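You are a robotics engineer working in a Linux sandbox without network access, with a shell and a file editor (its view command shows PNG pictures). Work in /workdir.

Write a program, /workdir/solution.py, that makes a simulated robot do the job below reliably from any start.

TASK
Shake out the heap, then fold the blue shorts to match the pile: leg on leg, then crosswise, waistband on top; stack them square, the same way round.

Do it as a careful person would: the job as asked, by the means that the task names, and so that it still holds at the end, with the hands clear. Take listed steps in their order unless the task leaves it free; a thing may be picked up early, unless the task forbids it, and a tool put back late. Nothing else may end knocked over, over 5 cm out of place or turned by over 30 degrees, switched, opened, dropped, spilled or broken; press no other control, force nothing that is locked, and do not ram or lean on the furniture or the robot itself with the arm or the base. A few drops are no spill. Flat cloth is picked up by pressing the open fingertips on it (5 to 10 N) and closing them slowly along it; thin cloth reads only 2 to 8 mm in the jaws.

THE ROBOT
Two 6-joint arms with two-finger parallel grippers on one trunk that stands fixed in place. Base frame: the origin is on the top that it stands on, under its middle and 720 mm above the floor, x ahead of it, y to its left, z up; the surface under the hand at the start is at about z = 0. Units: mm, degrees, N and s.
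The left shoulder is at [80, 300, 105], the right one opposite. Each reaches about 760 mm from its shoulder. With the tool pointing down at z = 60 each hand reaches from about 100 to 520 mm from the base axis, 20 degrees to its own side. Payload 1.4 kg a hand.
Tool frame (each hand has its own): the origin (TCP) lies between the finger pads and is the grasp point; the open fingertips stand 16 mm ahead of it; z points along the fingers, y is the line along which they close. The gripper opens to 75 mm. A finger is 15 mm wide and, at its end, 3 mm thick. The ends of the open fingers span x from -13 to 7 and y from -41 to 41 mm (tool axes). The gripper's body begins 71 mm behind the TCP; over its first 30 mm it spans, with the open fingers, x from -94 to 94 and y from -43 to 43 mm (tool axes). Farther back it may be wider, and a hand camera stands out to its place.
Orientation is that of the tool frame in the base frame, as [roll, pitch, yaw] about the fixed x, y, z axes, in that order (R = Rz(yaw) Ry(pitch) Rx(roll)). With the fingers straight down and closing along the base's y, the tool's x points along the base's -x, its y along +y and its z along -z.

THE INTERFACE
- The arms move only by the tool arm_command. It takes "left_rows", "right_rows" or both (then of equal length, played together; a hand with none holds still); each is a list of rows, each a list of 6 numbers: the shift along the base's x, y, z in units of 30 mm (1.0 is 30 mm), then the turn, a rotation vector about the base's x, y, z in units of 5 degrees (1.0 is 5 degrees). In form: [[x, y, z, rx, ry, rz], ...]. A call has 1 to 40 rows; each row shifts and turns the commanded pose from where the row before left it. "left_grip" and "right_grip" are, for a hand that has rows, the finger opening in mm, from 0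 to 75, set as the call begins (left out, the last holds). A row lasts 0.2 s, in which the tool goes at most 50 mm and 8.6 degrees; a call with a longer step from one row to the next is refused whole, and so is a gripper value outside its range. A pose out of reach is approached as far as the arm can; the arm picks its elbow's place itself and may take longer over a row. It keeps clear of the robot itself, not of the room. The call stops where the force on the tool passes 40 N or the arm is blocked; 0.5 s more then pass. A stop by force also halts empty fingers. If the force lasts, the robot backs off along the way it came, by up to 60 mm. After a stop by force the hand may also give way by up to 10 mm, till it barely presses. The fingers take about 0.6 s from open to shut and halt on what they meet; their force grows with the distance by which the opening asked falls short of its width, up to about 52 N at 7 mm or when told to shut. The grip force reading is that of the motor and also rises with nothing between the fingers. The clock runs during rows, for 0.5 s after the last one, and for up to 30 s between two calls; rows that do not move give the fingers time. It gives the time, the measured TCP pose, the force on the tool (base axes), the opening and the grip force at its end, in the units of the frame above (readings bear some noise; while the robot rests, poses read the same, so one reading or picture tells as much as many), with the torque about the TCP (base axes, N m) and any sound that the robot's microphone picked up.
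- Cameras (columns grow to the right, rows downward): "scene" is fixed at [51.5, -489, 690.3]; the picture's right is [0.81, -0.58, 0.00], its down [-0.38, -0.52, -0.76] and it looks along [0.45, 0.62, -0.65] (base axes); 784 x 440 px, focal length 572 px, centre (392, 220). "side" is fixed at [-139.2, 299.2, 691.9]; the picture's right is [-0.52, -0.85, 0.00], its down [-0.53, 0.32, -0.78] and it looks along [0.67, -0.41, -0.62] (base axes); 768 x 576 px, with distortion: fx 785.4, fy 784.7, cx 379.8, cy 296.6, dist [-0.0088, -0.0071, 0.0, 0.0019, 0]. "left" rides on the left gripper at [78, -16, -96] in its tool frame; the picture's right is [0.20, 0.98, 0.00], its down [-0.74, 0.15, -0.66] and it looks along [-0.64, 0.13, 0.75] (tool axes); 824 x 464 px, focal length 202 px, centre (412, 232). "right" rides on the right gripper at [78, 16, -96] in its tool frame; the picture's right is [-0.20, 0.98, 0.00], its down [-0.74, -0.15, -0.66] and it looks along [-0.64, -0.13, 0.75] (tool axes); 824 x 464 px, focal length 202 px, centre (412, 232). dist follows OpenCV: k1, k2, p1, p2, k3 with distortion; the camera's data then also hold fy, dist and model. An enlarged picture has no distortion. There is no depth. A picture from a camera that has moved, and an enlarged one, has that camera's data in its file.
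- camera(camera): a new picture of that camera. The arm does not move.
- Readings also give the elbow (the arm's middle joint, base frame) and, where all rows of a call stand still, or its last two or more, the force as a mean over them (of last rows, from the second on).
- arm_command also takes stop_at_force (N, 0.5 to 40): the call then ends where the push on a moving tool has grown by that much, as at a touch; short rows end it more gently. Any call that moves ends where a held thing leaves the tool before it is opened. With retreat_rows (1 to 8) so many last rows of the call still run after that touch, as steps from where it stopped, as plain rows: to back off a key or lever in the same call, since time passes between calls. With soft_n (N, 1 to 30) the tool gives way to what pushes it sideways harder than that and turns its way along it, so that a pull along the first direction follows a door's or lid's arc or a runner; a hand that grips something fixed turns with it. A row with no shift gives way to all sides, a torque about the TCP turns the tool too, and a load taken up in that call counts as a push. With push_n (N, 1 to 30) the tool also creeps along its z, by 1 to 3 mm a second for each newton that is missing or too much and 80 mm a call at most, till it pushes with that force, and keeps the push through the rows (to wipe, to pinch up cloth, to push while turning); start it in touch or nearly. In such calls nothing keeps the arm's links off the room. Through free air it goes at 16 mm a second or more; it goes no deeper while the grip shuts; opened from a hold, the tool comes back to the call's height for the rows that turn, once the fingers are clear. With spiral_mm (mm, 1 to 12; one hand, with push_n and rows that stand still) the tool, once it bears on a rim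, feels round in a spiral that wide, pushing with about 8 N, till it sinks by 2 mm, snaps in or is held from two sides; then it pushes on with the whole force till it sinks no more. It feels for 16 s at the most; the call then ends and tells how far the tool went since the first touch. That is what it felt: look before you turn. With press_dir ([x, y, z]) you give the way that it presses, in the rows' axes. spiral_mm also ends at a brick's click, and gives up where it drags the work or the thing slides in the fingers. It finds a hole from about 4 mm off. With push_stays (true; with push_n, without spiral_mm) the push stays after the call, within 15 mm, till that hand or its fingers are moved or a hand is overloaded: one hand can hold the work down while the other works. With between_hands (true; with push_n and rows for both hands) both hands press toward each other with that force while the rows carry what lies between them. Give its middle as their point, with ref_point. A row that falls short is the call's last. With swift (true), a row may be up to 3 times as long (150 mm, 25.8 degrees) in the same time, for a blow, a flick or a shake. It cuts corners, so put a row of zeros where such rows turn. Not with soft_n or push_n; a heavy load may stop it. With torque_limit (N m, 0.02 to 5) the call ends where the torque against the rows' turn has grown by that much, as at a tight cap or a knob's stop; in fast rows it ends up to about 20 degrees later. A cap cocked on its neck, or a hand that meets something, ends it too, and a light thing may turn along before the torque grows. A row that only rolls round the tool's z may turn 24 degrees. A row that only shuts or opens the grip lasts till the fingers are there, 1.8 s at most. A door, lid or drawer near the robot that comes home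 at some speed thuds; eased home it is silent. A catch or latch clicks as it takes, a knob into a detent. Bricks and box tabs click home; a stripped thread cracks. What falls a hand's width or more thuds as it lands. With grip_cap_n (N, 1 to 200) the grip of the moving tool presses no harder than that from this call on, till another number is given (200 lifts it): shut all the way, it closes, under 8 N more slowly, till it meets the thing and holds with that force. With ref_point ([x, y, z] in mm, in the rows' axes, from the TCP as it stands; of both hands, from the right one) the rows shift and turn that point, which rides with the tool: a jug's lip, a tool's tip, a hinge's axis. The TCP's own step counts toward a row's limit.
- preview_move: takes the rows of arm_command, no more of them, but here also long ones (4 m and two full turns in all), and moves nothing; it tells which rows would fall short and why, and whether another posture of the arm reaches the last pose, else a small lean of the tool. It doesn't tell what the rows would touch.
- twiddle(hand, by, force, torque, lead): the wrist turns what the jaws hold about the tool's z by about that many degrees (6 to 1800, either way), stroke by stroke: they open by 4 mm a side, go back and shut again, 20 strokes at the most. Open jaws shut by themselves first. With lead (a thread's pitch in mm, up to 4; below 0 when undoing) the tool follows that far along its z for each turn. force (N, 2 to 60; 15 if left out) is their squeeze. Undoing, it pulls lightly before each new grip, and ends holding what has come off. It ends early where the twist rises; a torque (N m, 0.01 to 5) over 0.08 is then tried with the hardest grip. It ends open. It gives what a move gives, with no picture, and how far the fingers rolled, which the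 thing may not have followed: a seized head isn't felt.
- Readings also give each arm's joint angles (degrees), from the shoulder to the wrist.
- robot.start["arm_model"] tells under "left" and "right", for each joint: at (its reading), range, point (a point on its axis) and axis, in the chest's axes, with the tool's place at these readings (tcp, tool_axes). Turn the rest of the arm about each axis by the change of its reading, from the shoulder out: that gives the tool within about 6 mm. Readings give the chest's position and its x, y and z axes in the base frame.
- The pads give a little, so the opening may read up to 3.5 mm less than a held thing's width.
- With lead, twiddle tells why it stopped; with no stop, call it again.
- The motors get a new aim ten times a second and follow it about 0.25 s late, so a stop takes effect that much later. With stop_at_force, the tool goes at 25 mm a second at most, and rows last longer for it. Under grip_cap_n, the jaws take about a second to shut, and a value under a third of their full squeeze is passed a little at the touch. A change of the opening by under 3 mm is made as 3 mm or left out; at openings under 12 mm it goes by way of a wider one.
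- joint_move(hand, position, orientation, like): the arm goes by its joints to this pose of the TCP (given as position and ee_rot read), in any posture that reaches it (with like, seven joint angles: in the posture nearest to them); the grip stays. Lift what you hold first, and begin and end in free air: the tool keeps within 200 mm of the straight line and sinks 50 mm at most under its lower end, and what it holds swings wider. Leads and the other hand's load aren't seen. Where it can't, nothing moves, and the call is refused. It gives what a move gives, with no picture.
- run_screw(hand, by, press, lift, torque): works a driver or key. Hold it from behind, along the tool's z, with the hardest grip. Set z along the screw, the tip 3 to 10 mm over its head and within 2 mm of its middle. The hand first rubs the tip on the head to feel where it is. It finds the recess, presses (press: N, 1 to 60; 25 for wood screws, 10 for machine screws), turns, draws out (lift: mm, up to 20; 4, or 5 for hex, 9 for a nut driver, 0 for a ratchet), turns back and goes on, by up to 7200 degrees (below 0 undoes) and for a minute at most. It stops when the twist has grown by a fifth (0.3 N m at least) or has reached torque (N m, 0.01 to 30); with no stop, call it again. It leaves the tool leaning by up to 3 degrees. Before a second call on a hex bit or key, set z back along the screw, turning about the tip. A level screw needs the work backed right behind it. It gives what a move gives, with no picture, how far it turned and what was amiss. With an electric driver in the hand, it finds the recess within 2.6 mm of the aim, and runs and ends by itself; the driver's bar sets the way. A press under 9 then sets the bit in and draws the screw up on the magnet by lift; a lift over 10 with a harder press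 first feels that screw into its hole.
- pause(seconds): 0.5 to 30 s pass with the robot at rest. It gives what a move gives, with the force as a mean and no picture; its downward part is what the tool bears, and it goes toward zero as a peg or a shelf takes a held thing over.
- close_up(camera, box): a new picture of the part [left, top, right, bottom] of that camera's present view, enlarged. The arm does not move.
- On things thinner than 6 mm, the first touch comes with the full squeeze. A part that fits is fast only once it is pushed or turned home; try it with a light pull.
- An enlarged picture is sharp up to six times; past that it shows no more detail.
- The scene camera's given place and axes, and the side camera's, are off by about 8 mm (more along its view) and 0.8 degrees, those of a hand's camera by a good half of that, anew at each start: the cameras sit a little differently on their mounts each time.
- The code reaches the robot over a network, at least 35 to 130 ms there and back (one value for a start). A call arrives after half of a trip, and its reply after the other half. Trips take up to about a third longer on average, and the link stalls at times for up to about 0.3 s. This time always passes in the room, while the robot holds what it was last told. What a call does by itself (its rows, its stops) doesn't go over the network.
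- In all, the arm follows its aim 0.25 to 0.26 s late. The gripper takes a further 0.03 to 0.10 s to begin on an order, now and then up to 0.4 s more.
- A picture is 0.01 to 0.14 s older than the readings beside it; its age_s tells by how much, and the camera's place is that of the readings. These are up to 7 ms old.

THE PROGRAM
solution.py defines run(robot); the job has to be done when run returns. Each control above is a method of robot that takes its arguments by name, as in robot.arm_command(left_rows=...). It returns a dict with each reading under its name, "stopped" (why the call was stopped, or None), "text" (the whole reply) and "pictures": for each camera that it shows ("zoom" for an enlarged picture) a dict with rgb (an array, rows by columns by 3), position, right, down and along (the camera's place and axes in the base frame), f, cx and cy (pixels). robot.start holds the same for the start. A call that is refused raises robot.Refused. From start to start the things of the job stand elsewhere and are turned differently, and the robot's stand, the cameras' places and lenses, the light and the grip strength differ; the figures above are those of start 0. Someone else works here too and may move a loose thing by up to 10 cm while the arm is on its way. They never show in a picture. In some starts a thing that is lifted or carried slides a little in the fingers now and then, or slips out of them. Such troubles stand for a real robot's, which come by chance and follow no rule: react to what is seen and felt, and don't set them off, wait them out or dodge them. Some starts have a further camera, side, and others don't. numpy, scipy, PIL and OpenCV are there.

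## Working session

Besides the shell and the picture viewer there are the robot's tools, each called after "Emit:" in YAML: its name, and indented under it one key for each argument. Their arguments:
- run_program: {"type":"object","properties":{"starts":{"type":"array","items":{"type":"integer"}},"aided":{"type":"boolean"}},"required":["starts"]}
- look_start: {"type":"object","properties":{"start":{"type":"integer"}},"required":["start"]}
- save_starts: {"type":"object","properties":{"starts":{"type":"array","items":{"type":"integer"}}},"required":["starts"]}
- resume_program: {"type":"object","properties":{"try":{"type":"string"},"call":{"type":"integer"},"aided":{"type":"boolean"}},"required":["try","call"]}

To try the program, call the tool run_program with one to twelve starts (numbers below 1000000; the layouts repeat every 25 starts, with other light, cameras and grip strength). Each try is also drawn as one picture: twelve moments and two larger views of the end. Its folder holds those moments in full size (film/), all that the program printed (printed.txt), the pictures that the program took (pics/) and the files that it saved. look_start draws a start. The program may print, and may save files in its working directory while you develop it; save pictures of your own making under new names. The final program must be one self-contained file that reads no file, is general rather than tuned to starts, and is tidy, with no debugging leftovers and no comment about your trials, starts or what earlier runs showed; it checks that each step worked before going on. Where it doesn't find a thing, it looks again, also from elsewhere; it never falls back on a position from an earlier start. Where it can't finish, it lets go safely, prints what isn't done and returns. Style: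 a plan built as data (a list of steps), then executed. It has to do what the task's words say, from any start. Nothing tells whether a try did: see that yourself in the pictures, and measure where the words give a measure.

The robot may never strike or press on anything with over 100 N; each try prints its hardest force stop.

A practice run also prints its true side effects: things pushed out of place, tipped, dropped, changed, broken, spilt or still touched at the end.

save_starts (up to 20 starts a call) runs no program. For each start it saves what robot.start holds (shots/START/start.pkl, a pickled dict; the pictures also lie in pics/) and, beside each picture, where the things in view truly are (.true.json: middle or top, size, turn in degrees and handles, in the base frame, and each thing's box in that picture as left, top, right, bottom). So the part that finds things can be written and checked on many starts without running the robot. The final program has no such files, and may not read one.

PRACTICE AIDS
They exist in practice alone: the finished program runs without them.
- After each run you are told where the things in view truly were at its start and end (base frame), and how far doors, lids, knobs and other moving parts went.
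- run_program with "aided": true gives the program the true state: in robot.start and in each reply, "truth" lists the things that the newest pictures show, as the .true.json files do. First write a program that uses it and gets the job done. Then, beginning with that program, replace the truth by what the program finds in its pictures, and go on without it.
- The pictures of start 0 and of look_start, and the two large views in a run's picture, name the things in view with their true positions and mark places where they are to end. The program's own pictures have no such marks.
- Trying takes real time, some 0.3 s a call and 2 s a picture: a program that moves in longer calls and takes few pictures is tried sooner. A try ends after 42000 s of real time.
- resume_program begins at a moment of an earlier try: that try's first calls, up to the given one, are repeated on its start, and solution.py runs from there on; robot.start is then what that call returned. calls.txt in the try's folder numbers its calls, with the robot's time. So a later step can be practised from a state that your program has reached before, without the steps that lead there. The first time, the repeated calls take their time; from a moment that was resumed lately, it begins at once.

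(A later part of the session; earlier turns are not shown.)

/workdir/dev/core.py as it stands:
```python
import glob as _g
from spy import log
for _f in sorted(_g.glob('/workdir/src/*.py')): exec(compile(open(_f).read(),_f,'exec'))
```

View /workdir/view/a.jpg

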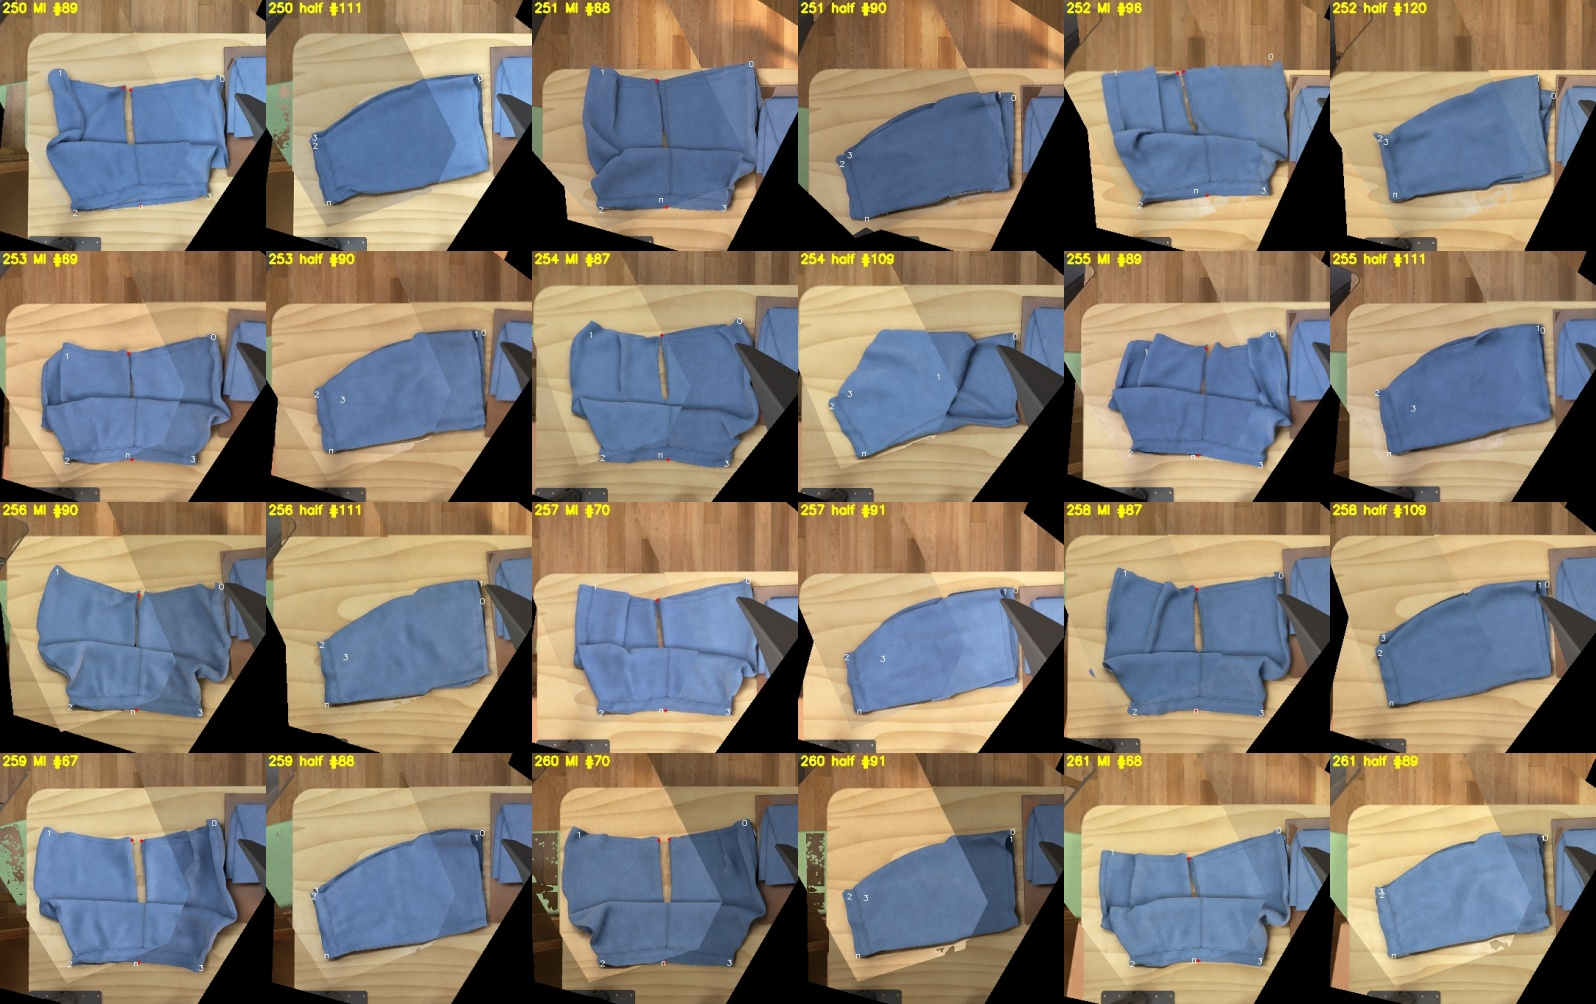

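```bash
cd /workdir; wc -l src/*.py; ls dev; cat dev/exp.py; cat dev/mk.sh
```

```text
   58 src/a_head.py
  317 src/b_arms.py
  162 src/c_pics.py
  122 src/d_cal.py
   58 src/e_eyes.py
  165 src/f_shapes.py
  130 src/g_hands.py
  301 src/h_job.py
 1313 total
__pycache__
ba.py
ba2.py
cal1.py
cal2.py
core.py
data.py
dr.py
ed.py
ends.py
exp.py
hem.py
hov.py
ipinch.py
joff.py
kin.py
last.py
lg.sh
looksearch.py
m.py
m2.py
mi.py
mk.sh
mock.py
mock2.py
pv.py
res.sh
rig.py
sag.py
sheet.py
smoke.py
spy.py
sum.sh
survey.py
survey2.py
t.py
tops.py
vis.py
vs.py
wb.py
we.py
from core import *
from spy import *
def show(g,rgb): return np.ascontiguousarray(rgb[::-1,::-1,::-1])
def px(g,p): return (2*g.half-g.cells(p))[...,::-1].round().astype(np.int32)
class Exp(Job):
    def __init__(s,robot): s.r=Spy(robot); s.k=0; super().__init__(s.r)
    def draw(s,name,pts=(),polys=(),v=None):
        v=v or s.view; g=v.grid; A=[p.sample(g.raised(v.z)) for p in v.pictures]; w=np.array([ok*(1+(p.sort(g.raised(v.z))!=0))/(300+norm(g.points-p.place[:2])) for p,(c,ok) in zip(v.pictures,A)])
        im=show(g,np.choose(w.argmax(0)[...,None],[c for c,ok in A])*(w.max(0)>0)[...,None])
        for P in polys: cv2.polylines(im,[px(g,np.array(P))],True,(0,255,255),1)
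        for p in pts: cv2.circle(im,tuple(int(c) for c in px(g,p)),2,(0,0,255),-1)
        if 'blue shorts' in s.r.truth:
            for i,p in enumerate(s.oc()): cv2.putText(im,'0123n'[i],tuple(int(c) for c in px(g,p)+[-3,4]),0,.35,(255,255,255),1)
        cv2.putText(im,f'{start_no()} {name} #{s.r.n}',(3,16),0,.55,(0,255,255),2); cv2.imwrite(f'v{s.k:02d}_{name}.jpg',im); s.k+=1
        pickle.dump((s.r.n,g.middle,g.half*g.cell,v.z,[(p.place,p.axes) for p in v.pictures]),open(f'v{s.k-1:02d}_{name}.pkl','wb'))
    def peek(s): s.r.camera(camera='scene')
    def oc(s): t=s.r.truth['blue shorts']; return np.array(t['own_corners']+[t['neck']])
    def end(s):
        pics=s.eyes.look(LOOKS[2]); g=Grid(s.pile.place([136,145]),(204,216),1.2,s.pile.angle); v=View(g,[s.eyes.enlarged(pics[1],g.raised(50)[::20,::20].reshape(-1,3))],60); t=s.r.truth['folded shorts']; s.draw('end',[],[Frame(np.array(t['centre'][:2]),t['yaw']).place(np.array([[1,1],[1,-1],[-1,-1],[-1,1]])*t['size'][:2]/2)],v); log('end',np.c_[s.pile.local(s.oc()),s.oc()[:,2]].round().astype(int).tolist(),'quad',s.pile.local(np.array(s.r.truth['blue shorts']['corners'])).round().astype(int).tolist(),s.r.truth['blue shorts']['top_z']); return v
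    def resume(s,run,start):
        from data import Run
        R=Run(run,start); R.survey(); e=s.eyes; e.errors=R.errors(); e.marks=R.marks; s.arms.planner.body=Body(R.q(0),e.errors[:,:6]); s.arms.q=LOOKS[0].copy(); s.arms.sent=LOOKS[0].copy()
        e.survey=lambda:[m.picture for m in R.marks]; see=s.see; s.see=lambda p:0; s.survey(); s.see=see
        P=[e.take(h) for h in(0,1)]; true_up([Landmarks(p) for p in P],e.marks); s.see(P)
for s in "$@"; do python3 dev/mock2.py $s; echo == $s; grep -v "camera\|shift\|pressed\|shut" /tmp/mock/log.txt | awk '/TROUBLE/{print;next} /^pinch/{if($2>6)print;next} {for(i=1;i<=NF;i++) if($i=="fault" && ($(i+1)>100 || $(i+3)>28)) print}' | sed 's/F\[0 0 0\]//g' | cut -c1-240; done
```

```bash
cd /workdir; cat src/h_job.py
```

```text
# ---------------------------------------------------------------------------- the job

FOLD = (266.0, 257.0)  # from the waistband's edge to the crosswise pinches: outside, and inside
SHORT = WAIST - 62     # with less between the hands than this, an end of the waistband is loose
# Ways, as (x, z), to lay hanging shorts down: stretched out, or with a pleat to keep the hems near.
STRETCHED = [(330, 190), (250, 70), (190, 14)]
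PLEATED = [(360, 335), (275, 320), (285, 280), (380, 195), (255, 105), (180, 62), (178, 14)]


class Job:
    """The steps of the job. Each ends with a look at the shorts, to see that it worked."""

    def __init__(self, robot):
        self.arms = Arms(robot)
        self.eyes = Eyes(robot, self.arms)
        self.hands = Hands(self.arms, self.eyes)
        self.pile = self.pile_view = None  # the frame of the pile's top shorts, and a view of them
        self.desk = self.grid = None       # the frame and the cells of the place beside the pile
        self.barred = self.view = None     # the cells that the pile covers; the shorts as last seen
        self.waist_near = False            # whether they lie with their waistband toward the robot
        self.taut = WAIST                  # their span between the hands when they last hung
        self.fuller = 0                    # the hand that then held more layers
        self.join = 0.0                    # how far to the left their legs should meet

    def find_pile(self, pictures):
        grid = Grid((250, -100), (500, 700), 3.0)
        shorts = self.view is not None and grown(filled(grid, self.view.outline), 5)
        view = View(grid, pictures, 40, shorts)
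        pile, overlap = fit(view, FOLDED)
        log("pile", pile, overlap)
        if overlap < 0.8:
            raise Trouble("the pile is not in view")
        self.pile, self.pile_view = pile, view
        self.arms.planner.bumps[2:] = [(pile.place(MIDDLE), 180, 45)]

    def survey(self):
        pictures = self.eyes.survey()
        self.find_pile(pictures)
        self.desk = Frame(np.array([0, np.clip(self.pile.place(MIDDLE)[1] + 410, -40, 175)]), 0)
        self.grid = Grid(self.desk.place([400, 0]), (340, 360), 2.0)
        self.barred = grown(filled(self.grid, self.pile.place(FOLDED)), 14)
        self.see(pictures[-2:])

    def see(self, pictures):
        line = View(self.grid, pictures, barred=self.barred).outline
        box = np.array([at(point, z) for point in line[::5] for z in (0, 40)])
        self.view = View(self.grid, [self.eyes.enlarged(p, box) for p in pictures],
                         barred=self.barred)

    def look(self):
        try:
            self.see(self.eyes.look(LOOKS[0]))
        except Trouble:
            self.see(self.eyes.look(LOOKS[1]))

    def hang(self, span, shakes):
        """Holds the shorts up, draws them taut and shakes them; gives the span that it took."""
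        hands, y = self.hands, self.desk.origin[1]
        hands.carry([hands.both([330, self.arms.tips()[:, 1].mean(), 300],
                                (hands.span() + span) / 2), hands.both([400, y, 560], span)], 60)
        while hands.span() > span - 25 and span < 560:
            span += 40
            hands.carry([hands.both([400, y, 560], span)])
        hands.shake(hands.both([400, y, 560], span), shakes, (50, 0, -90))
        self.taut, self.fuller = hands.span(), int(self.arms.width(1) > self.arms.width(0))
        log("span", round(span), round(self.taut))
        return span

    def lay(self, way, aslant=0):
        """Lays the hanging shorts along a way, moving to the right by twice aslant as they land."""
        y = self.desk.origin[1]
        self.hands.carry([
            self.hands.both([x, y + aslant * np.interp(z, (14, 190, 470), (-1, 1, 0)), z],
                            self.taut + 12) for x, z in [(620, 470), (480, 380), *way]], 45)

    def lay_end_out(self):
        """Lays the shorts down so that the waistband's end trails out of the fuller hand."""
        side = 1 - 2 * self.fuller
        self.lay(STRETCHED, 45 * side)
        self.hands.carry([moved({self.fuller: self.arms.aim(self.fuller)}, [0, -60 * side, 0])])
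        self.hands.release()
        self.waist_near = True
        self.look()

    def lay_down(self):
        """Lays down what a hand still holds, with the held place toward the robot."""
        hands, tips = self.hands, self.arms.tips()
        hands.held = {h: place for h, place in hands.held.items() if self.arms.width(h) > 0.8}
        if any(tips[h, 2] > 70 for h in hands.held):
            self.waist_near = False
            y = self.desk.origin[1] + sum(120 * (2 * h - 1) for h in hands.held)
            span = hands.span() if len(hands.held) == 2 else 300
            hands.twist = {0: -130, 1: -50}
            top = hands.both([380, y, 620], span)
            hands.carry([hands.both(at(tips.mean(0), max(300, tips[0, 2])), span), top], 50)
            hands.shake(top, 2, (50, 0, -90))
            way = [(600, 500), (480, 400), *PLEATED[:4], (230, 50), (195, 14)]
            hands.carry([hands.both([x, y, z], span) for x, z in way], 45)
        hands.release()

    def let_go(self, troubles):
        """Frees the hands, as gently as it can; tells whether it could."""
        for way in (self.lay_down, self.hands.release, self.hands.release):
            try:
                way()
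                return True
            except troubles as trouble:
                print(f"Could not put the shorts down: {trouble}.")
        return False

    def look_again(self):
        if self.view is not None and not np.allclose(self.arms.q, LOOKS[0]):
            self.look()

    def shake_out(self):
        hands = self.hands
        (corner, outward), (pleat, forth) = heap_holds(self.view)
        self.draw("heap", [corner, pleat])  # log
        hands.pinch(self.view, {0: Pinch(pleat - 12 * forth, heading(forth), 38,
                                         lean=-0.35 * forth)}, lift=9)
        aside = self.arms.aim(0).point + at(40 * along(heading(forth) - 50), 0)
        hands.carry([{0: replace(self.arms.aim(0), point=aside, lean=(0, -0.4))}], 30)
        hands.pinch(self.view, {1: Pinch(corner - 18 * outward, heading(outward), 50,
                                         lean=-0.3 * outward)})
        # The pleat is held double: turned like this, its loose end points away from the shorts.
        hands.twist = {0: -135, 1: np.clip(wrap(self.arms.aim(1).yaw), -60, 60) - 90}
        self.hang(290, 3)
        self.fuller = 0
        self.lay_end_out()

    def spread(self):
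        hands = self.hands
        if self.waist_near:
            tips = waist_corners(self.view, self.desk)
            band = tips[1 - self.fuller] - tips[self.fuller]
            if self.taut < SHORT and norm(band) < self.taut + 25:
                # An end that has stayed bunched falls open if the waistband is held beside it.
                tips[self.fuller] += unit(band) * min(110, WAIST - norm(band), norm(band) - 130)
            ends = [(tip, -90) for tip in tips]
        else:
            ends = waistband_ends(self.view, hands.last)
        self.draw("first", [e[0] for e in ends])  # log
        hands.pinch(self.view, {h: Pinch(Frame(tip, way).place([8 - 16 * h, 10]), way, 40)
                                for h, (tip, way) in enumerate(ends)})
        span = self.hang(hands.span() + 70, 3)
        if self.taut < SHORT:
            self.lay_end_out()
            raise Trouble("the hands held only a part of the waistband")
        self.lay(STRETCHED)
        self.peek()  # log
        self.hang(span, 2)
        self.lay(PLEATED)
        hands.release()
        self.waist_near, self.join = self.taut < WAIST + 15, 0.0
        self.look()
        if not self.waist_near:
            raise Trouble("the hands did not hold the waistband")

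    def pair_legs(self):
        """Lays the legs' inner corners so close together that one pinch takes both."""
        for most in (25, 27, 32, 40):
            left, right = self.desk.place(inner_hem_corners(self.view, self.desk, self.join))
            log("hems", left, right)
            if abs(left - right)[0] < 20 and norm(left - right) < most:
                return
            self.join = self.desk.local(right)[1]
            self.draw("pair", [left, right])  # log
            self.hands.pinch(self.view, {0: Pinch(left + [-16, 22], -75, 40)}, lift=20)
            self.hands.carry([moved({0: self.arms.aim(0)}, at(right - left + [0, 9], -8))])
            self.arms.settle([0], 4, 1)
            self.hands.release(30)
            self.look()
        raise Trouble("the legs do not stay side by side")

    def fold_lengthwise(self):
        hands = self.hands
        middle = waist_middle(self.view, *waist_corners(self.view, self.desk))
        left, right = self.desk.place(inner_hem_corners(self.view, self.desk, self.join))
        self.draw("MI", [middle, left, right])  # log
        hands.pinch(self.view, {
            0: Pinch(middle + [52, 0], 0, 60, 120, least=3.5),
            1: Pinch((left + right) / 2 - [24, 0], heading(left - right + [0, 60]) - 90, 75, 70,
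                     least=2.85)})
        self.waist_near = False
        tips, y, span = self.arms.tips(), self.desk.origin[1] + 25, 400
        top = hands.both([390, y, 390], span)
        hands.carry([hands.both([370, tips[:, 1].mean(), 200], hands.span() + 50,
                                heading(tips[0] - tips[1]) % 360 - 25),
                     hands.both([380, y, 330], span - 35, 120), top], 50)
        hands.shake(top, 2, (30, 0, -60))
        log("span", round(hands.span()))
        span = min(span, hands.span() + 12)
        lane = Frame(self.desk.place([np.clip(self.pile.place(MIDDLE)[0] - 110, 215, 250), -25]), 12)
        hands.carry([hands.both(at(lane.place([x, 0]), z), span, 102, (0.8, 0.1))
                     for x, z in [(390, 300), (390, 150), (90, 100), (0, 14)]], 45)
        hands.release(25, [(-35, -7, 8)] * 2)
        self.look()
        self.draw("half")  # log
        log("overlap", fit(self.view, HALVED, [-78])[1])
        if fit(self.view, HALVED, [-78])[1] < 0.855:
            raise Trouble("the legs do not lie on each other")

    def check_pile(self):
        if bared(self.eyes.take(1), self.pile_view, self.pile.place(MIDDLE)) > 400:
            self.find_pile(self.eyes.look(LOOKS[2]) + self.eyes.look(LOOKS[1]))

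    def fold_onto_pile(self):
        hands, pile = self.hands, self.pile
        shorts, overlap = fit(self.view, HALVED, [-78])
        cloth = shorts.local(self.view.points)
        outer, inner = (cloth[abs(cloth[:, 0] - x) < 10, 1] for x in FOLD)
        ends = shorts.place(np.c_[FOLD, [outer.max() - self.V["inset"], inner.min() + 38]])
        log("halved", round(shorts.angle), round(overlap, 2), cloth.min(0), cloth.max(0))
        # The fingers on the waistband's side stand still, so that its layers stay together.
        hands.pinch(self.view, {h: Pinch(ends[h], shorts.angle + 80, 75, roll, least=3.0,
                                         drift=-40 * along(shorts.angle - 10), either_way=False)
                                for h, roll in enumerate((-106, -144))})
        grips = shorts.local(np.array([hands.held[0], hands.held[1]]))
        (length, side), span = grips.mean(0) + [-6, -5], norm(grips[0] - grips[1]) - 5
        angle = 90 + (heading(grips[0] - grips[1]) - 90) * 2 / 3
        log("grips", grips.round().tolist(), round(span), round(hands.span()))

        taut = span + self.V["pull"]  # slack between the hands would let the hems curl inward

        def over_pile(ahead, z, span=taut, lean=self.V["lean"]):
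            aims = hands.both(at(pile.place([ahead, side]), z), span, pile.angle + angle)
            aims[0].lean = lean * along(pile.angle + self.V["way"])
            return aims

        first = next(s for s in range(10, 200, 5)
                     if norm(pile.place([s - 15, grips[1, 1]]) - BASES[1, :2]) > 178)
        hands.carry([hands.both(at(ends.mean(0), 110), taut, shorts.angle + angle),
                     hands.both(at(ends.mean(0), 340), taut, shorts.angle + angle + 10),
                     hands.both(at(self.desk.place([300, -240]), length + 115), taut, pile.angle + 70),
                     over_pile(first + 10, length + 95)], 45)
        self.peek()  # log
        log("span", round(hands.span()), self.arms.q[0].round(), (self.arms.body(self.arms.q)[1][0] @ [-95, 0, 29]).round())
        way = [(first, length + 50), (first + 5, length - 10), (first + 75, length - 40),
               (length - 30, 105, taut, 0.3), (length, 66, span, 0)]
        hands.carry([over_pile(*stop) for stop in way], 30)
        self.arms.settle((0, 1), 3, 2)
        log("placed", first, pile.local(self.arms.tips()).round().tolist(), self.arms.tips()[:, 2].round())
        hands.release(30, [at(reach * along(pile.angle), 22) for reach in (0, 20)])

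    def check_stack(self):
        grid = Grid(self.pile.place(MIDDLE), 230, 2.0, self.pile.angle)
        view = View(grid, self.eyes.look(LOOKS[1]) + self.eyes.look(LOOKS[2], [1]), 56)
        cloth, pile = self.pile.local(view.points), self.pile.local(self.pile_view.points)
        off = np.r_[cloth.min(0) - pile.min(0), cloth.max(0) - pile.max(0)]
        log("edges", cloth.min(0).round(), cloth.max(0).round(), off.round())
        if abs(off).max() > 25:
            raise Trouble(f"an edge of the shorts lies {abs(off).max():.0f} mm from the pile's")


# ---------------------------------------------------------------------------- the plan

@dataclass
class Step:
    name: str
    action: object
    back: int = 0   # how far to go back if it fails twice, or after taking the cloth up
    tries: int = 4


PLAN = [
    Step("find the pile and the heap", Job.survey, tries=2),
    Step("shake out the heap", Job.shake_out, back=-1),
    Step("spread the shorts by their waistband", Job.spread),
    Step("lay the legs side by side", Job.pair_legs, back=1, tries=3),
    Step("fold leg on leg", Job.fold_lengthwise, back=2, tries=3),
    Step("see where the pile is", Job.check_pile, tries=2),
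    Step("fold crosswise onto the pile", Job.fold_onto_pile, back=4, tries=3),
    Step("have the stack square", Job.check_stack, tries=1),
]
TIME_LIMIT = 700  # s


def run(robot):
    carry_out(Job(robot), PLAN, (Trouble, robot.Refused))


def carry_out(job, plan, troubles):
    index, failed, failures = 0, False, [0] * len(plan)
    while index < len(plan):
        step, lifts = plan[index], job.hands.lifts
        try:
            if failed:
                job.look_again()
            step.action(job)
            index, failed = index + 1, False
        except troubles as trouble:
            print(f"Could not {step.name}: {trouble}.")
            log("TROUBLE", step.name, trouble)
            failed, failures[index] = True, failures[index] + 1
            spent = failures[index] >= step.tries or job.arms.reading["time_s"] > TIME_LIMIT
            if not job.let_go(troubles) or spent:
                print("Not done: " + "; ".join(step.name for step in plan[index:]) + ".")
                return
            if job.hands.lifts > lifts or failures[index] > 1:
                index -= step.back
    print("The shorts lie folded on the pile.")
```

```bash
cd /workdir; cat src/a_head.py src/b_arms.py
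```

```text
"""Shake out a heap of shorts, fold them like those on the pile and stack them there.

Lengths are in mm and angles in degrees, in the robot's base frame. Hands are numbered:
0 is the left one and 1 the right one.
"""
import itertools
import re
from dataclasses import dataclass, replace

import cv2
import numpy as np
from scipy.spatial.distance import cdist
from scipy.spatial.transform import Rotation

HANDS = ("left", "right")
UP = np.array([0.0, 0.0, 1.0])


class Trouble(Exception):
    """A step did not work."""


def unit(v):
    v = np.asarray(v, float)
    return v / np.maximum(np.linalg.norm(v, axis=-1, keepdims=True), 1e-9)


def norm(v):
    return np.linalg.norm(v, axis=-1)


def wrap(angle):
    return (angle + 180) % 360 - 180


def heading(v):
    return np.degrees(np.arctan2(v[..., 1], v[..., 0]))


def along(angle):
    return np.stack([np.cos(np.radians(angle)), np.sin(np.radians(angle))], -1)


def at(point, z):
    return np.array([point[0], point[1], z], float)


def spin(axis, angle):
    """Rotation matrices about the x (0), y (1) or z (2) axis."""
    c, s = np.cos(np.radians(angle)), np.sin(np.radians(angle))
    i, j = (axis + 1) % 3, (axis + 2) % 3
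    turn = np.zeros(np.shape(angle) + (3, 3))
    turn[..., axis, axis] = 1
    turn[..., i, i] = turn[..., j, j] = c
    turn[..., j, i], turn[..., i, j] = s, -s
    return turn


# ---------------------------------------------------------------------------- the arms' geometry

BASES = np.array([[60.0, 300.0, 105.0], [60.0, -300.0, 105.0]])
JOINT_LOW = np.array([-145.0, -84.0, 30.0, -20.0, -55.0, -115.0])
JOINT_HIGH = np.array([145.0, 114.0, 170.0, 85.0, 55.0, 115.0])
JOINT_SPRING = np.radians([80.0, 80.0, 80.0, 10.0, 10.0, 10.0]) * 1000  # N mm a degree
FINGERTIP = 16.0
PARKED = np.array([[30, -10, 80, 80, 0, 0], [-30, -10, 80, 80, 0, 0]], float)
# Balls that wrap an arm: twelve along its links, then those of the hand in tool axes.
HAND_BALLS = np.array([[[-40, 30, -75], [-40, -30, -75], [-25, 30, -35], [-25, -30, -35],
                        [0, 30, 5], [0, -30, 5], [25, -8 * side, -90], [78, -16 * side, -96],
                        [-75, 0, -90]] for side in (1, -1)], float)
BALL_RADII = np.array([45, 45, 35, 35, 58, 60, 48, 35, 40, 35, 54, 35,
                       35, 35, 20, 20, 10, 10, 12, 22, 20], float)
OFF_THE_TABLE = [4, 8, 9, 12, 13, 19, 20]


def skeleton(q):
    """Fingertip places, tool axes and ball centres for joint angles of shape (..., 2, 6)."""
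    axes = spin(2, q[..., 0])
    shoulder = BASES + 20 * axes[..., 0]
    elbow = shoulder + 264 * (axes @ spin(1, q[..., 1]))[..., 2]
    wrist = elbow + 252.25 * (axes @ spin(1, q[..., 1] + q[..., 2] - 13.76))[..., 2]
    axes = axes @ spin(1, q[..., 1:4].sum(-1))
    knuckle = wrist + 74 * axes[..., 2]
    motor = knuckle - 50 * axes[..., 0]
    axes = axes @ spin(0, q[..., 4]) @ spin(2, q[..., 5])
    tcp = knuckle + 166.2 * axes[..., 2] + 43.95 * axes[..., 0]
    links = [0 * tcp + BASES - 70 * UP]
    links += [shoulder + (elbow - shoulder) * t for t in (0, 1 / 3, 2 / 3)]
    links += [elbow + (wrist - elbow) * t for t in (0, 0.25, 0.5, 0.75, 1)]
    links += [knuckle, motor, knuckle + 50 * axes[..., 2]]
    hand = tcp[..., None, :] + HAND_BALLS @ np.swapaxes(axes, -1, -2)
    return tcp + FINGERTIP * axes[..., 2], axes, np.concatenate([np.stack(links, -2), hand], -2)


class Body:
    """The arms as they truly stand, their joints being off from the readings by these errors.

    The readings are zeroed so that they nearly give the hands' true places in the home posture.
    """

    def __init__(self, home, errors=0.0):
        self.home, self.errors = home, errors
        self.shift = 0.85 * (skeleton(home)[0] - skeleton(home + errors)[0])

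    def __call__(self, q):
        tips, axes, balls = skeleton(q + self.errors)
        return tips + self.shift, axes, balls + self.shift[..., None, :]


def facing(axes):
    """The way a hand faces, away from its camera, once it is swung to point straight down."""
    return np.degrees(np.arctan2(-axes[..., 1, 0] - axes[..., 0, 1],
                                 axes[..., 1, 1] - axes[..., 0, 0]))


@dataclass
class Aim:
    """A place for the fingertips, and how the hand should stand there as far as it can."""
    point: np.ndarray
    yaw: float             # the way it faces; the jaws close across that
    level: float = 0.0     # 1 where the jaws may slant no more than the lean asks
    lean: tuple = (0, 0)   # the level part of the way that the fingers point


class Planner:
    """Finds joint angles for both arms that keep clear of the robot, the table and the pile."""

    def __init__(self, body):
        self.body = body
        # Middle, radius and height of what stands on the table; at first the arms' own plates.
        self.bumps = [(base[:2], 110, 25) for base in BASES]

    def misfit(self, q, aims, near):
        """What is wrong with postures (n, 2, 6): the faults, and what is only less good."""
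        tips, axes, balls = self.body(q)
        # The robot guards itself by the readings, so the arms are kept clear by those too.
        both = np.array([balls, skeleton(q)[2]])
        apart = norm(both[:, :, 0, 3:, None] - both[:, :, 1, None, 3:]).min(0)
        apart -= BALL_RADII[3:, None] + BALL_RADII[3:]
        own = norm(both[..., 9:, None, :] - both[..., None, :4, :]).min(0)
        own -= BALL_RADII[9:, None] + BALL_RADII[:4]
        pole = norm(both[..., :2]).min(0) - BALL_RADII
        out = ((balls[:, :, 9] - BASES)[..., :2] * along(q[..., 0])).sum(-1)
        body = balls[:, :, OFF_THE_TABLE]
        height = body[..., 2] - BALL_RADII[OFF_THE_TABLE]
        for middle, radius, top in self.bumps:
            height = height - top * np.clip((radius + 60 - norm(body[..., :2] - middle)) / 60, 0, 1)
        angles = np.array([q, q + self.body.errors])
        hinges = [3 * (JOINT_LOW - angles.min(0)), 3 * (angles.max(0) - JOINT_HIGH),
                  0.3 * (38 - apart.min(1)), 0.3 * (38 - apart.min(2)), 0.3 * (38 - own.min(3)),
                  0.3 * (90 - pole), 75 - out, 0.5 * (16 - height)]
        faults = [np.maximum(h, 0).reshape(len(q), -1) for h in hinges]
        wishes = []
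        for h in (0, 1):
            aim = aims.get(h)
            wishes.append((q[:, h] - near[h]) * (0.01 if aim else 0.1))
            if aim:
                slant = axes[:, h, None, :, 1] @ at(aim.lean, -1)
                faults += [tips[:, h] - aim.point, 40 * aim.level * slant]
                wishes += [2.5 * (axes[:, h, :, 2] - unit(at(aim.lean, -1))), q[:, h, 4:5] / 50,
                           (1.2 + 4 * aim.level) * (along(facing(axes[:, h])) - along(aim.yaw))]
        return np.hstack(faults), np.hstack(wishes)

    def solve(self, q, aims, near=None, rounds=8):
        """The best posture for the aims, from q on; a hand with no aim stays at near."""
        near = q if near is None else near
        probes = np.vstack([np.zeros(12), 0.02 * np.eye(12)]).reshape(13, 2, 6)
        for _ in range(rounds):
            r = np.hstack(self.misfit(q + probes, aims, near))
            slope = (r[1:] - r[0]) / 0.02
            steps = [np.linalg.solve(slope @ slope.T + d * np.eye(12), -slope @ r[0])
                     for d in (0.001, 0.005, 0.03, 0.3, 5.0)]
            trials = q + np.reshape(steps, (-1, 2, 6))
            mend = np.linalg.solve(slope @ slope.T + 0.3 * np.eye(12), slope)
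            mended = trials - (np.hstack(self.misfit(trials, aims, near)) @ mend.T).reshape(-1, 2, 6)
            trials = np.concatenate([trials, mended, [q]])
            costs = (np.hstack(self.misfit(trials, aims, near)) ** 2).sum(1)
            q = trials[costs.argmin()]
            if costs[-1] - costs.min() < 0.003:
                break
        return q

    def cost(self, q, aims):
        faults, wishes = self.misfit(q[None], aims, q)
        return (faults ** 2).sum(), (wishes ** 2).sum()

    def afresh(self, q, aims, tilt=0.0):
        """Like solve, but from where each aimed hand would stand alone, tilted outward so far."""
        guess = q.copy()
        for h, aim in aims.items():
            out, alone = aim.point[:2] - BASES[h, :2], PARKED.copy()
            far = np.clip(norm(out), 200, 600)
            roll = np.clip(wrap(heading(out) - aim.yaw), -110, 110)
            alone[h] = [heading(out), far / 6 - 25, 130 - far / 7, 70, 0, roll]
            lean = np.add(aim.lean, np.tan(np.radians(tilt)) * unit(out))
            guess[h] = self.solve(alone, {h: replace(aim, lean=lean)})[h]
        return self.solve(guess, aims, rounds=25)


# ---------------------------------------------------------------------------- moving the arms

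ADRIFT = 1.7  # a free hand at rest with more lag than this has a command other than reckoned
SHORTFALL = re.compile(r"(left|right) hand .*?row (\d+).*?short by ([\d.]+) mm and ([\d.]+) deg")


def eased(length, step):
    """Fractions of a way, one for each row, that start and end gently."""
    count = int(np.ceil(1.3 * length / step)) + 1
    t = np.arange(1, count + 1) / count
    return 0.4 * t + 0.6 * t * t * (3 - 2 * t)


class Arms:
    """Plays joint paths as rows, and makes up for the give in the joints."""

    def __init__(self, robot):
        self.robot, self.reading = robot, robot.start
        self.q = self.measured()      # where the arms are meant to be
        self.bias = np.zeros((2, 6))  # what is added to that in the commands
        self.sent = self.measured()   # where the commands stand
        self.planner = Planner(Body(self.q))

    @property
    def body(self):
        return self.planner.body

    def measured(self):
        angles = np.array([self.reading[name + "_joint angles"] for name in HANDS])
        angles = np.delete(angles, 2, axis=1) - [0, 0, 0, 0, 90, 0]
        return angles * [[-1, 1, 1, 1, -1, -1], [1, 1, 1, 1, 1, 1]]

    def tips(self):
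        return self.body(self.measured())[0]

    def width(self, h):
        return self.reading[HANDS[h] + "_grip_width"]

    def strain(self):
        return max(norm(self.reading[name + "_wrist_force"]) for name in HANDS)

    def aim(self, h):
        tips, axes, _ = self.body(self.q)
        return Aim(tips[h], facing(axes[h]))

    @staticmethod
    def rows(path):
        tips, axes, _ = skeleton(np.array(path))
        shifts = np.diff(tips - FINGERTIP * axes[..., 2], axis=0)
        turns = Rotation.from_matrix((axes[1:] @ np.swapaxes(axes[:-1], -1, -2)).reshape(-1, 3, 3))
        return np.dstack([shifts / 30, turns.as_rotvec(degrees=True).reshape(-1, 2, 3) / 5])

    @staticmethod
    def size(rows):
        """How long rows are, 1 being the longest plain row."""
        return np.maximum(norm(rows[..., :3]) / 1.63, norm(rows[..., 3:]) / 1.68).max(-1)

    def lag(self):
        """How far each hand is from its command, as a row's shift plus its turn."""
        return norm(self.rows([self.sent, self.measured()]).reshape(2, 2, 3)).sum(1) + 1e-6

    def play(self, path, grips=None, bias=None, swift=False, **options):
        """Goes through the postures, one a row, while the bias fades to the one given."""
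        bias = self.bias if bias is None else bias
        ahead = list(path + np.linspace(self.bias, bias, len(path) + 1)[1:])
        options.update({HANDS[h] + "_grip": width for h, width in (grips or {}).items()})
        self.q, self.bias, stops = path[-1], bias, 0
        while ahead:
            way, goals = [self.sent], [0]
            for i, q in enumerate(ahead):
                parts = int(self.size(self.rows([way[-1], q]))[0] / (2.7 if swift else 0.9)) + 1
                way += list(np.linspace(way[-1], q, parts + 1)[1:])
                goals += [i] * parts
            reached = goals[self.send(way[:41], options)]
            if not self.reading["stopped"]:
                ahead = ahead[reached + 1:]
                continue
            # An arm that only trailed too far behind is led on from where it has got to.
            self.sent, ahead, swift, stops = self.measured(), ahead[reached:], False, stops + 1
            if stops > 2 or "blocked" not in self.reading["stopped"] or self.strain() > 15:
                self.q, self.bias = self.measured(), np.zeros((2, 6))
                raise Trouble(f"the arms were stopped ({self.reading['stopped']})")

    def send(self, way, options):
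        """Makes one call of a way; gives the number of rows that it ran."""
        rows = self.rows(way)
        call = {name + "_rows": rows[:, h].tolist() for h, name in enumerate(HANDS)}
        if self.size(rows).max() > 1:
            call["swift"] = True
        self.reading = self.robot.arm_command(**call, **options)
        misses = SHORTFALL.findall(self.reading["text"])
        count = min((int(miss[1]) for miss in misses), default=len(rows))
        self.sent = way[count].copy()
        for name, _, mm, degrees in misses:
            h, short = HANDS.index(name), float(mm) / 30 + float(degrees) / 5
            self.sent[h] += (self.measured() - self.sent)[h] * short / max(short, self.lag()[h])
        return count

    def wait(self, rows=1, grips=None, **options):
        self.play([self.q] * rows, grips, **options)

    def travel(self, goal, grips=None, clear=130):
        """Takes empty hands to a posture, keeping the fingertips high on the way."""
        start = self.q

        def postures(t, lead):
            shares = t[:, None] + np.outer(t * (1 - t), [lead, -lead])
            return start + (goal - start) * shares[..., None]

        # One arm goes ahead of the other where that keeps them farther apart.
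        fine = np.linspace(0, 1, 21)
        lead = min((0, 0.5, -0.5, 1, -1), key=lambda lead: 30 * abs(lead) + (
            self.planner.misfit(postures(fine, lead), {}, start)[0] ** 2).sum())
        ends = self.body(np.array([start, goal]))[0]
        path = []
        for q in postures(eased(self.size(self.rows(postures(fine, lead))).sum(), 2.0), lead)[:-1]:
            tips, axes, _ = self.body(q)
            least = np.minimum(clear, (ends[..., 2] + 1.5 * norm((tips - ends)[..., :2])).min(0))
            aims = {h: Aim(at(tips[h], least[h]), facing(axes[h]), lean=axes[h, :2, 2])
                    for h in (0, 1) if tips[h, 2] < least[h] - 1}
            path.append(self.planner.solve(q, aims))
        self.play(path + [goal], grips, np.zeros((2, 6)), swift=True)
        if self.lag().max() > ADRIFT:
            self.wait()
            adrift = self.lag() > ADRIFT
            self.sent[adrift] = self.measured()[adrift]
            self.wait()

    def route(self, stops, step, q=None):
        """Postures that take the fingertips straight from stop to stop, each {hand: Aim}."""
        q = near = self.q if q is None else q
        tips, axes, _ = self.body(q)
        hands = list(stops[0])
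        first = {h: replace(stops[0][h], point=tips[h], yaw=facing(axes[h])) for h in hands}
        table = np.array([[np.r_[s[h].point, s[h].yaw, s[h].level, s[h].lean] for h in hands]
                          for s in [first] + stops])
        table[..., 3] = np.unwrap(table[..., 3], period=360, axis=0)
        legs = np.diff(table, axis=0)
        marks = np.r_[0, np.cumsum((norm(legs[..., :3]) + abs(legs[..., 3])).max(1) + 1e-6)]
        path = []
        for mark in eased(marks[-1], step) * marks[-1]:
            row = np.apply_along_axis(lambda v: np.interp(mark, marks, v), 0, table)
            aims = {h: Aim(v[:3], v[3], v[4] ** 4, v[5:]) for h, v in zip(hands, row)}
            near = np.array([q[h] if h in aims else near[h] for h in (0, 1)])
            q = self.planner.solve(q, aims, near)
            path.append(q)
        return path

    def carry(self, stops, step=40, grips=None, keep_bias=False):
        bias = self.bias.copy()
        if not keep_bias:
            bias[list(stops[0])] = 0
        self.play(self.route(stops, step), grips, bias, swift=step > 40)

    def settle(self, hands, within=2.5, tries=3):
        """Leads the commands on until the hands have got to where they are meant to be."""
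        for _ in range(tries):
            lag = self.q - self.measured()
            off = norm(self.tips() - self.body(self.q)[0]) + abs(lag[:, 3:5]).max(1)
            late = [h for h in hands if off[h] > within + 1]
            if not late or self.strain() > 12:
                return
            bias = self.bias.copy()
            bias[late] = np.clip(bias + lag, -6, 6)[late]
            self.play([self.q], bias=bias)

    def press(self, aims, force):
        """Sets the fingertips down, leading each joint on by what gives a push straight down."""
        path = self.route([aims], 15)
        nudged = path[-1] + np.eye(6)[:, None, :] * 0.1
        rise = (self.body(nudged)[0] - self.body(path[-1])[0])[..., 2].T / np.radians(0.1)
        bias = self.bias.copy()
        bias[list(aims)] -= (force * rise / JOINT_SPRING)[list(aims)]
        self.play(path + path[-1:], bias=bias)
```

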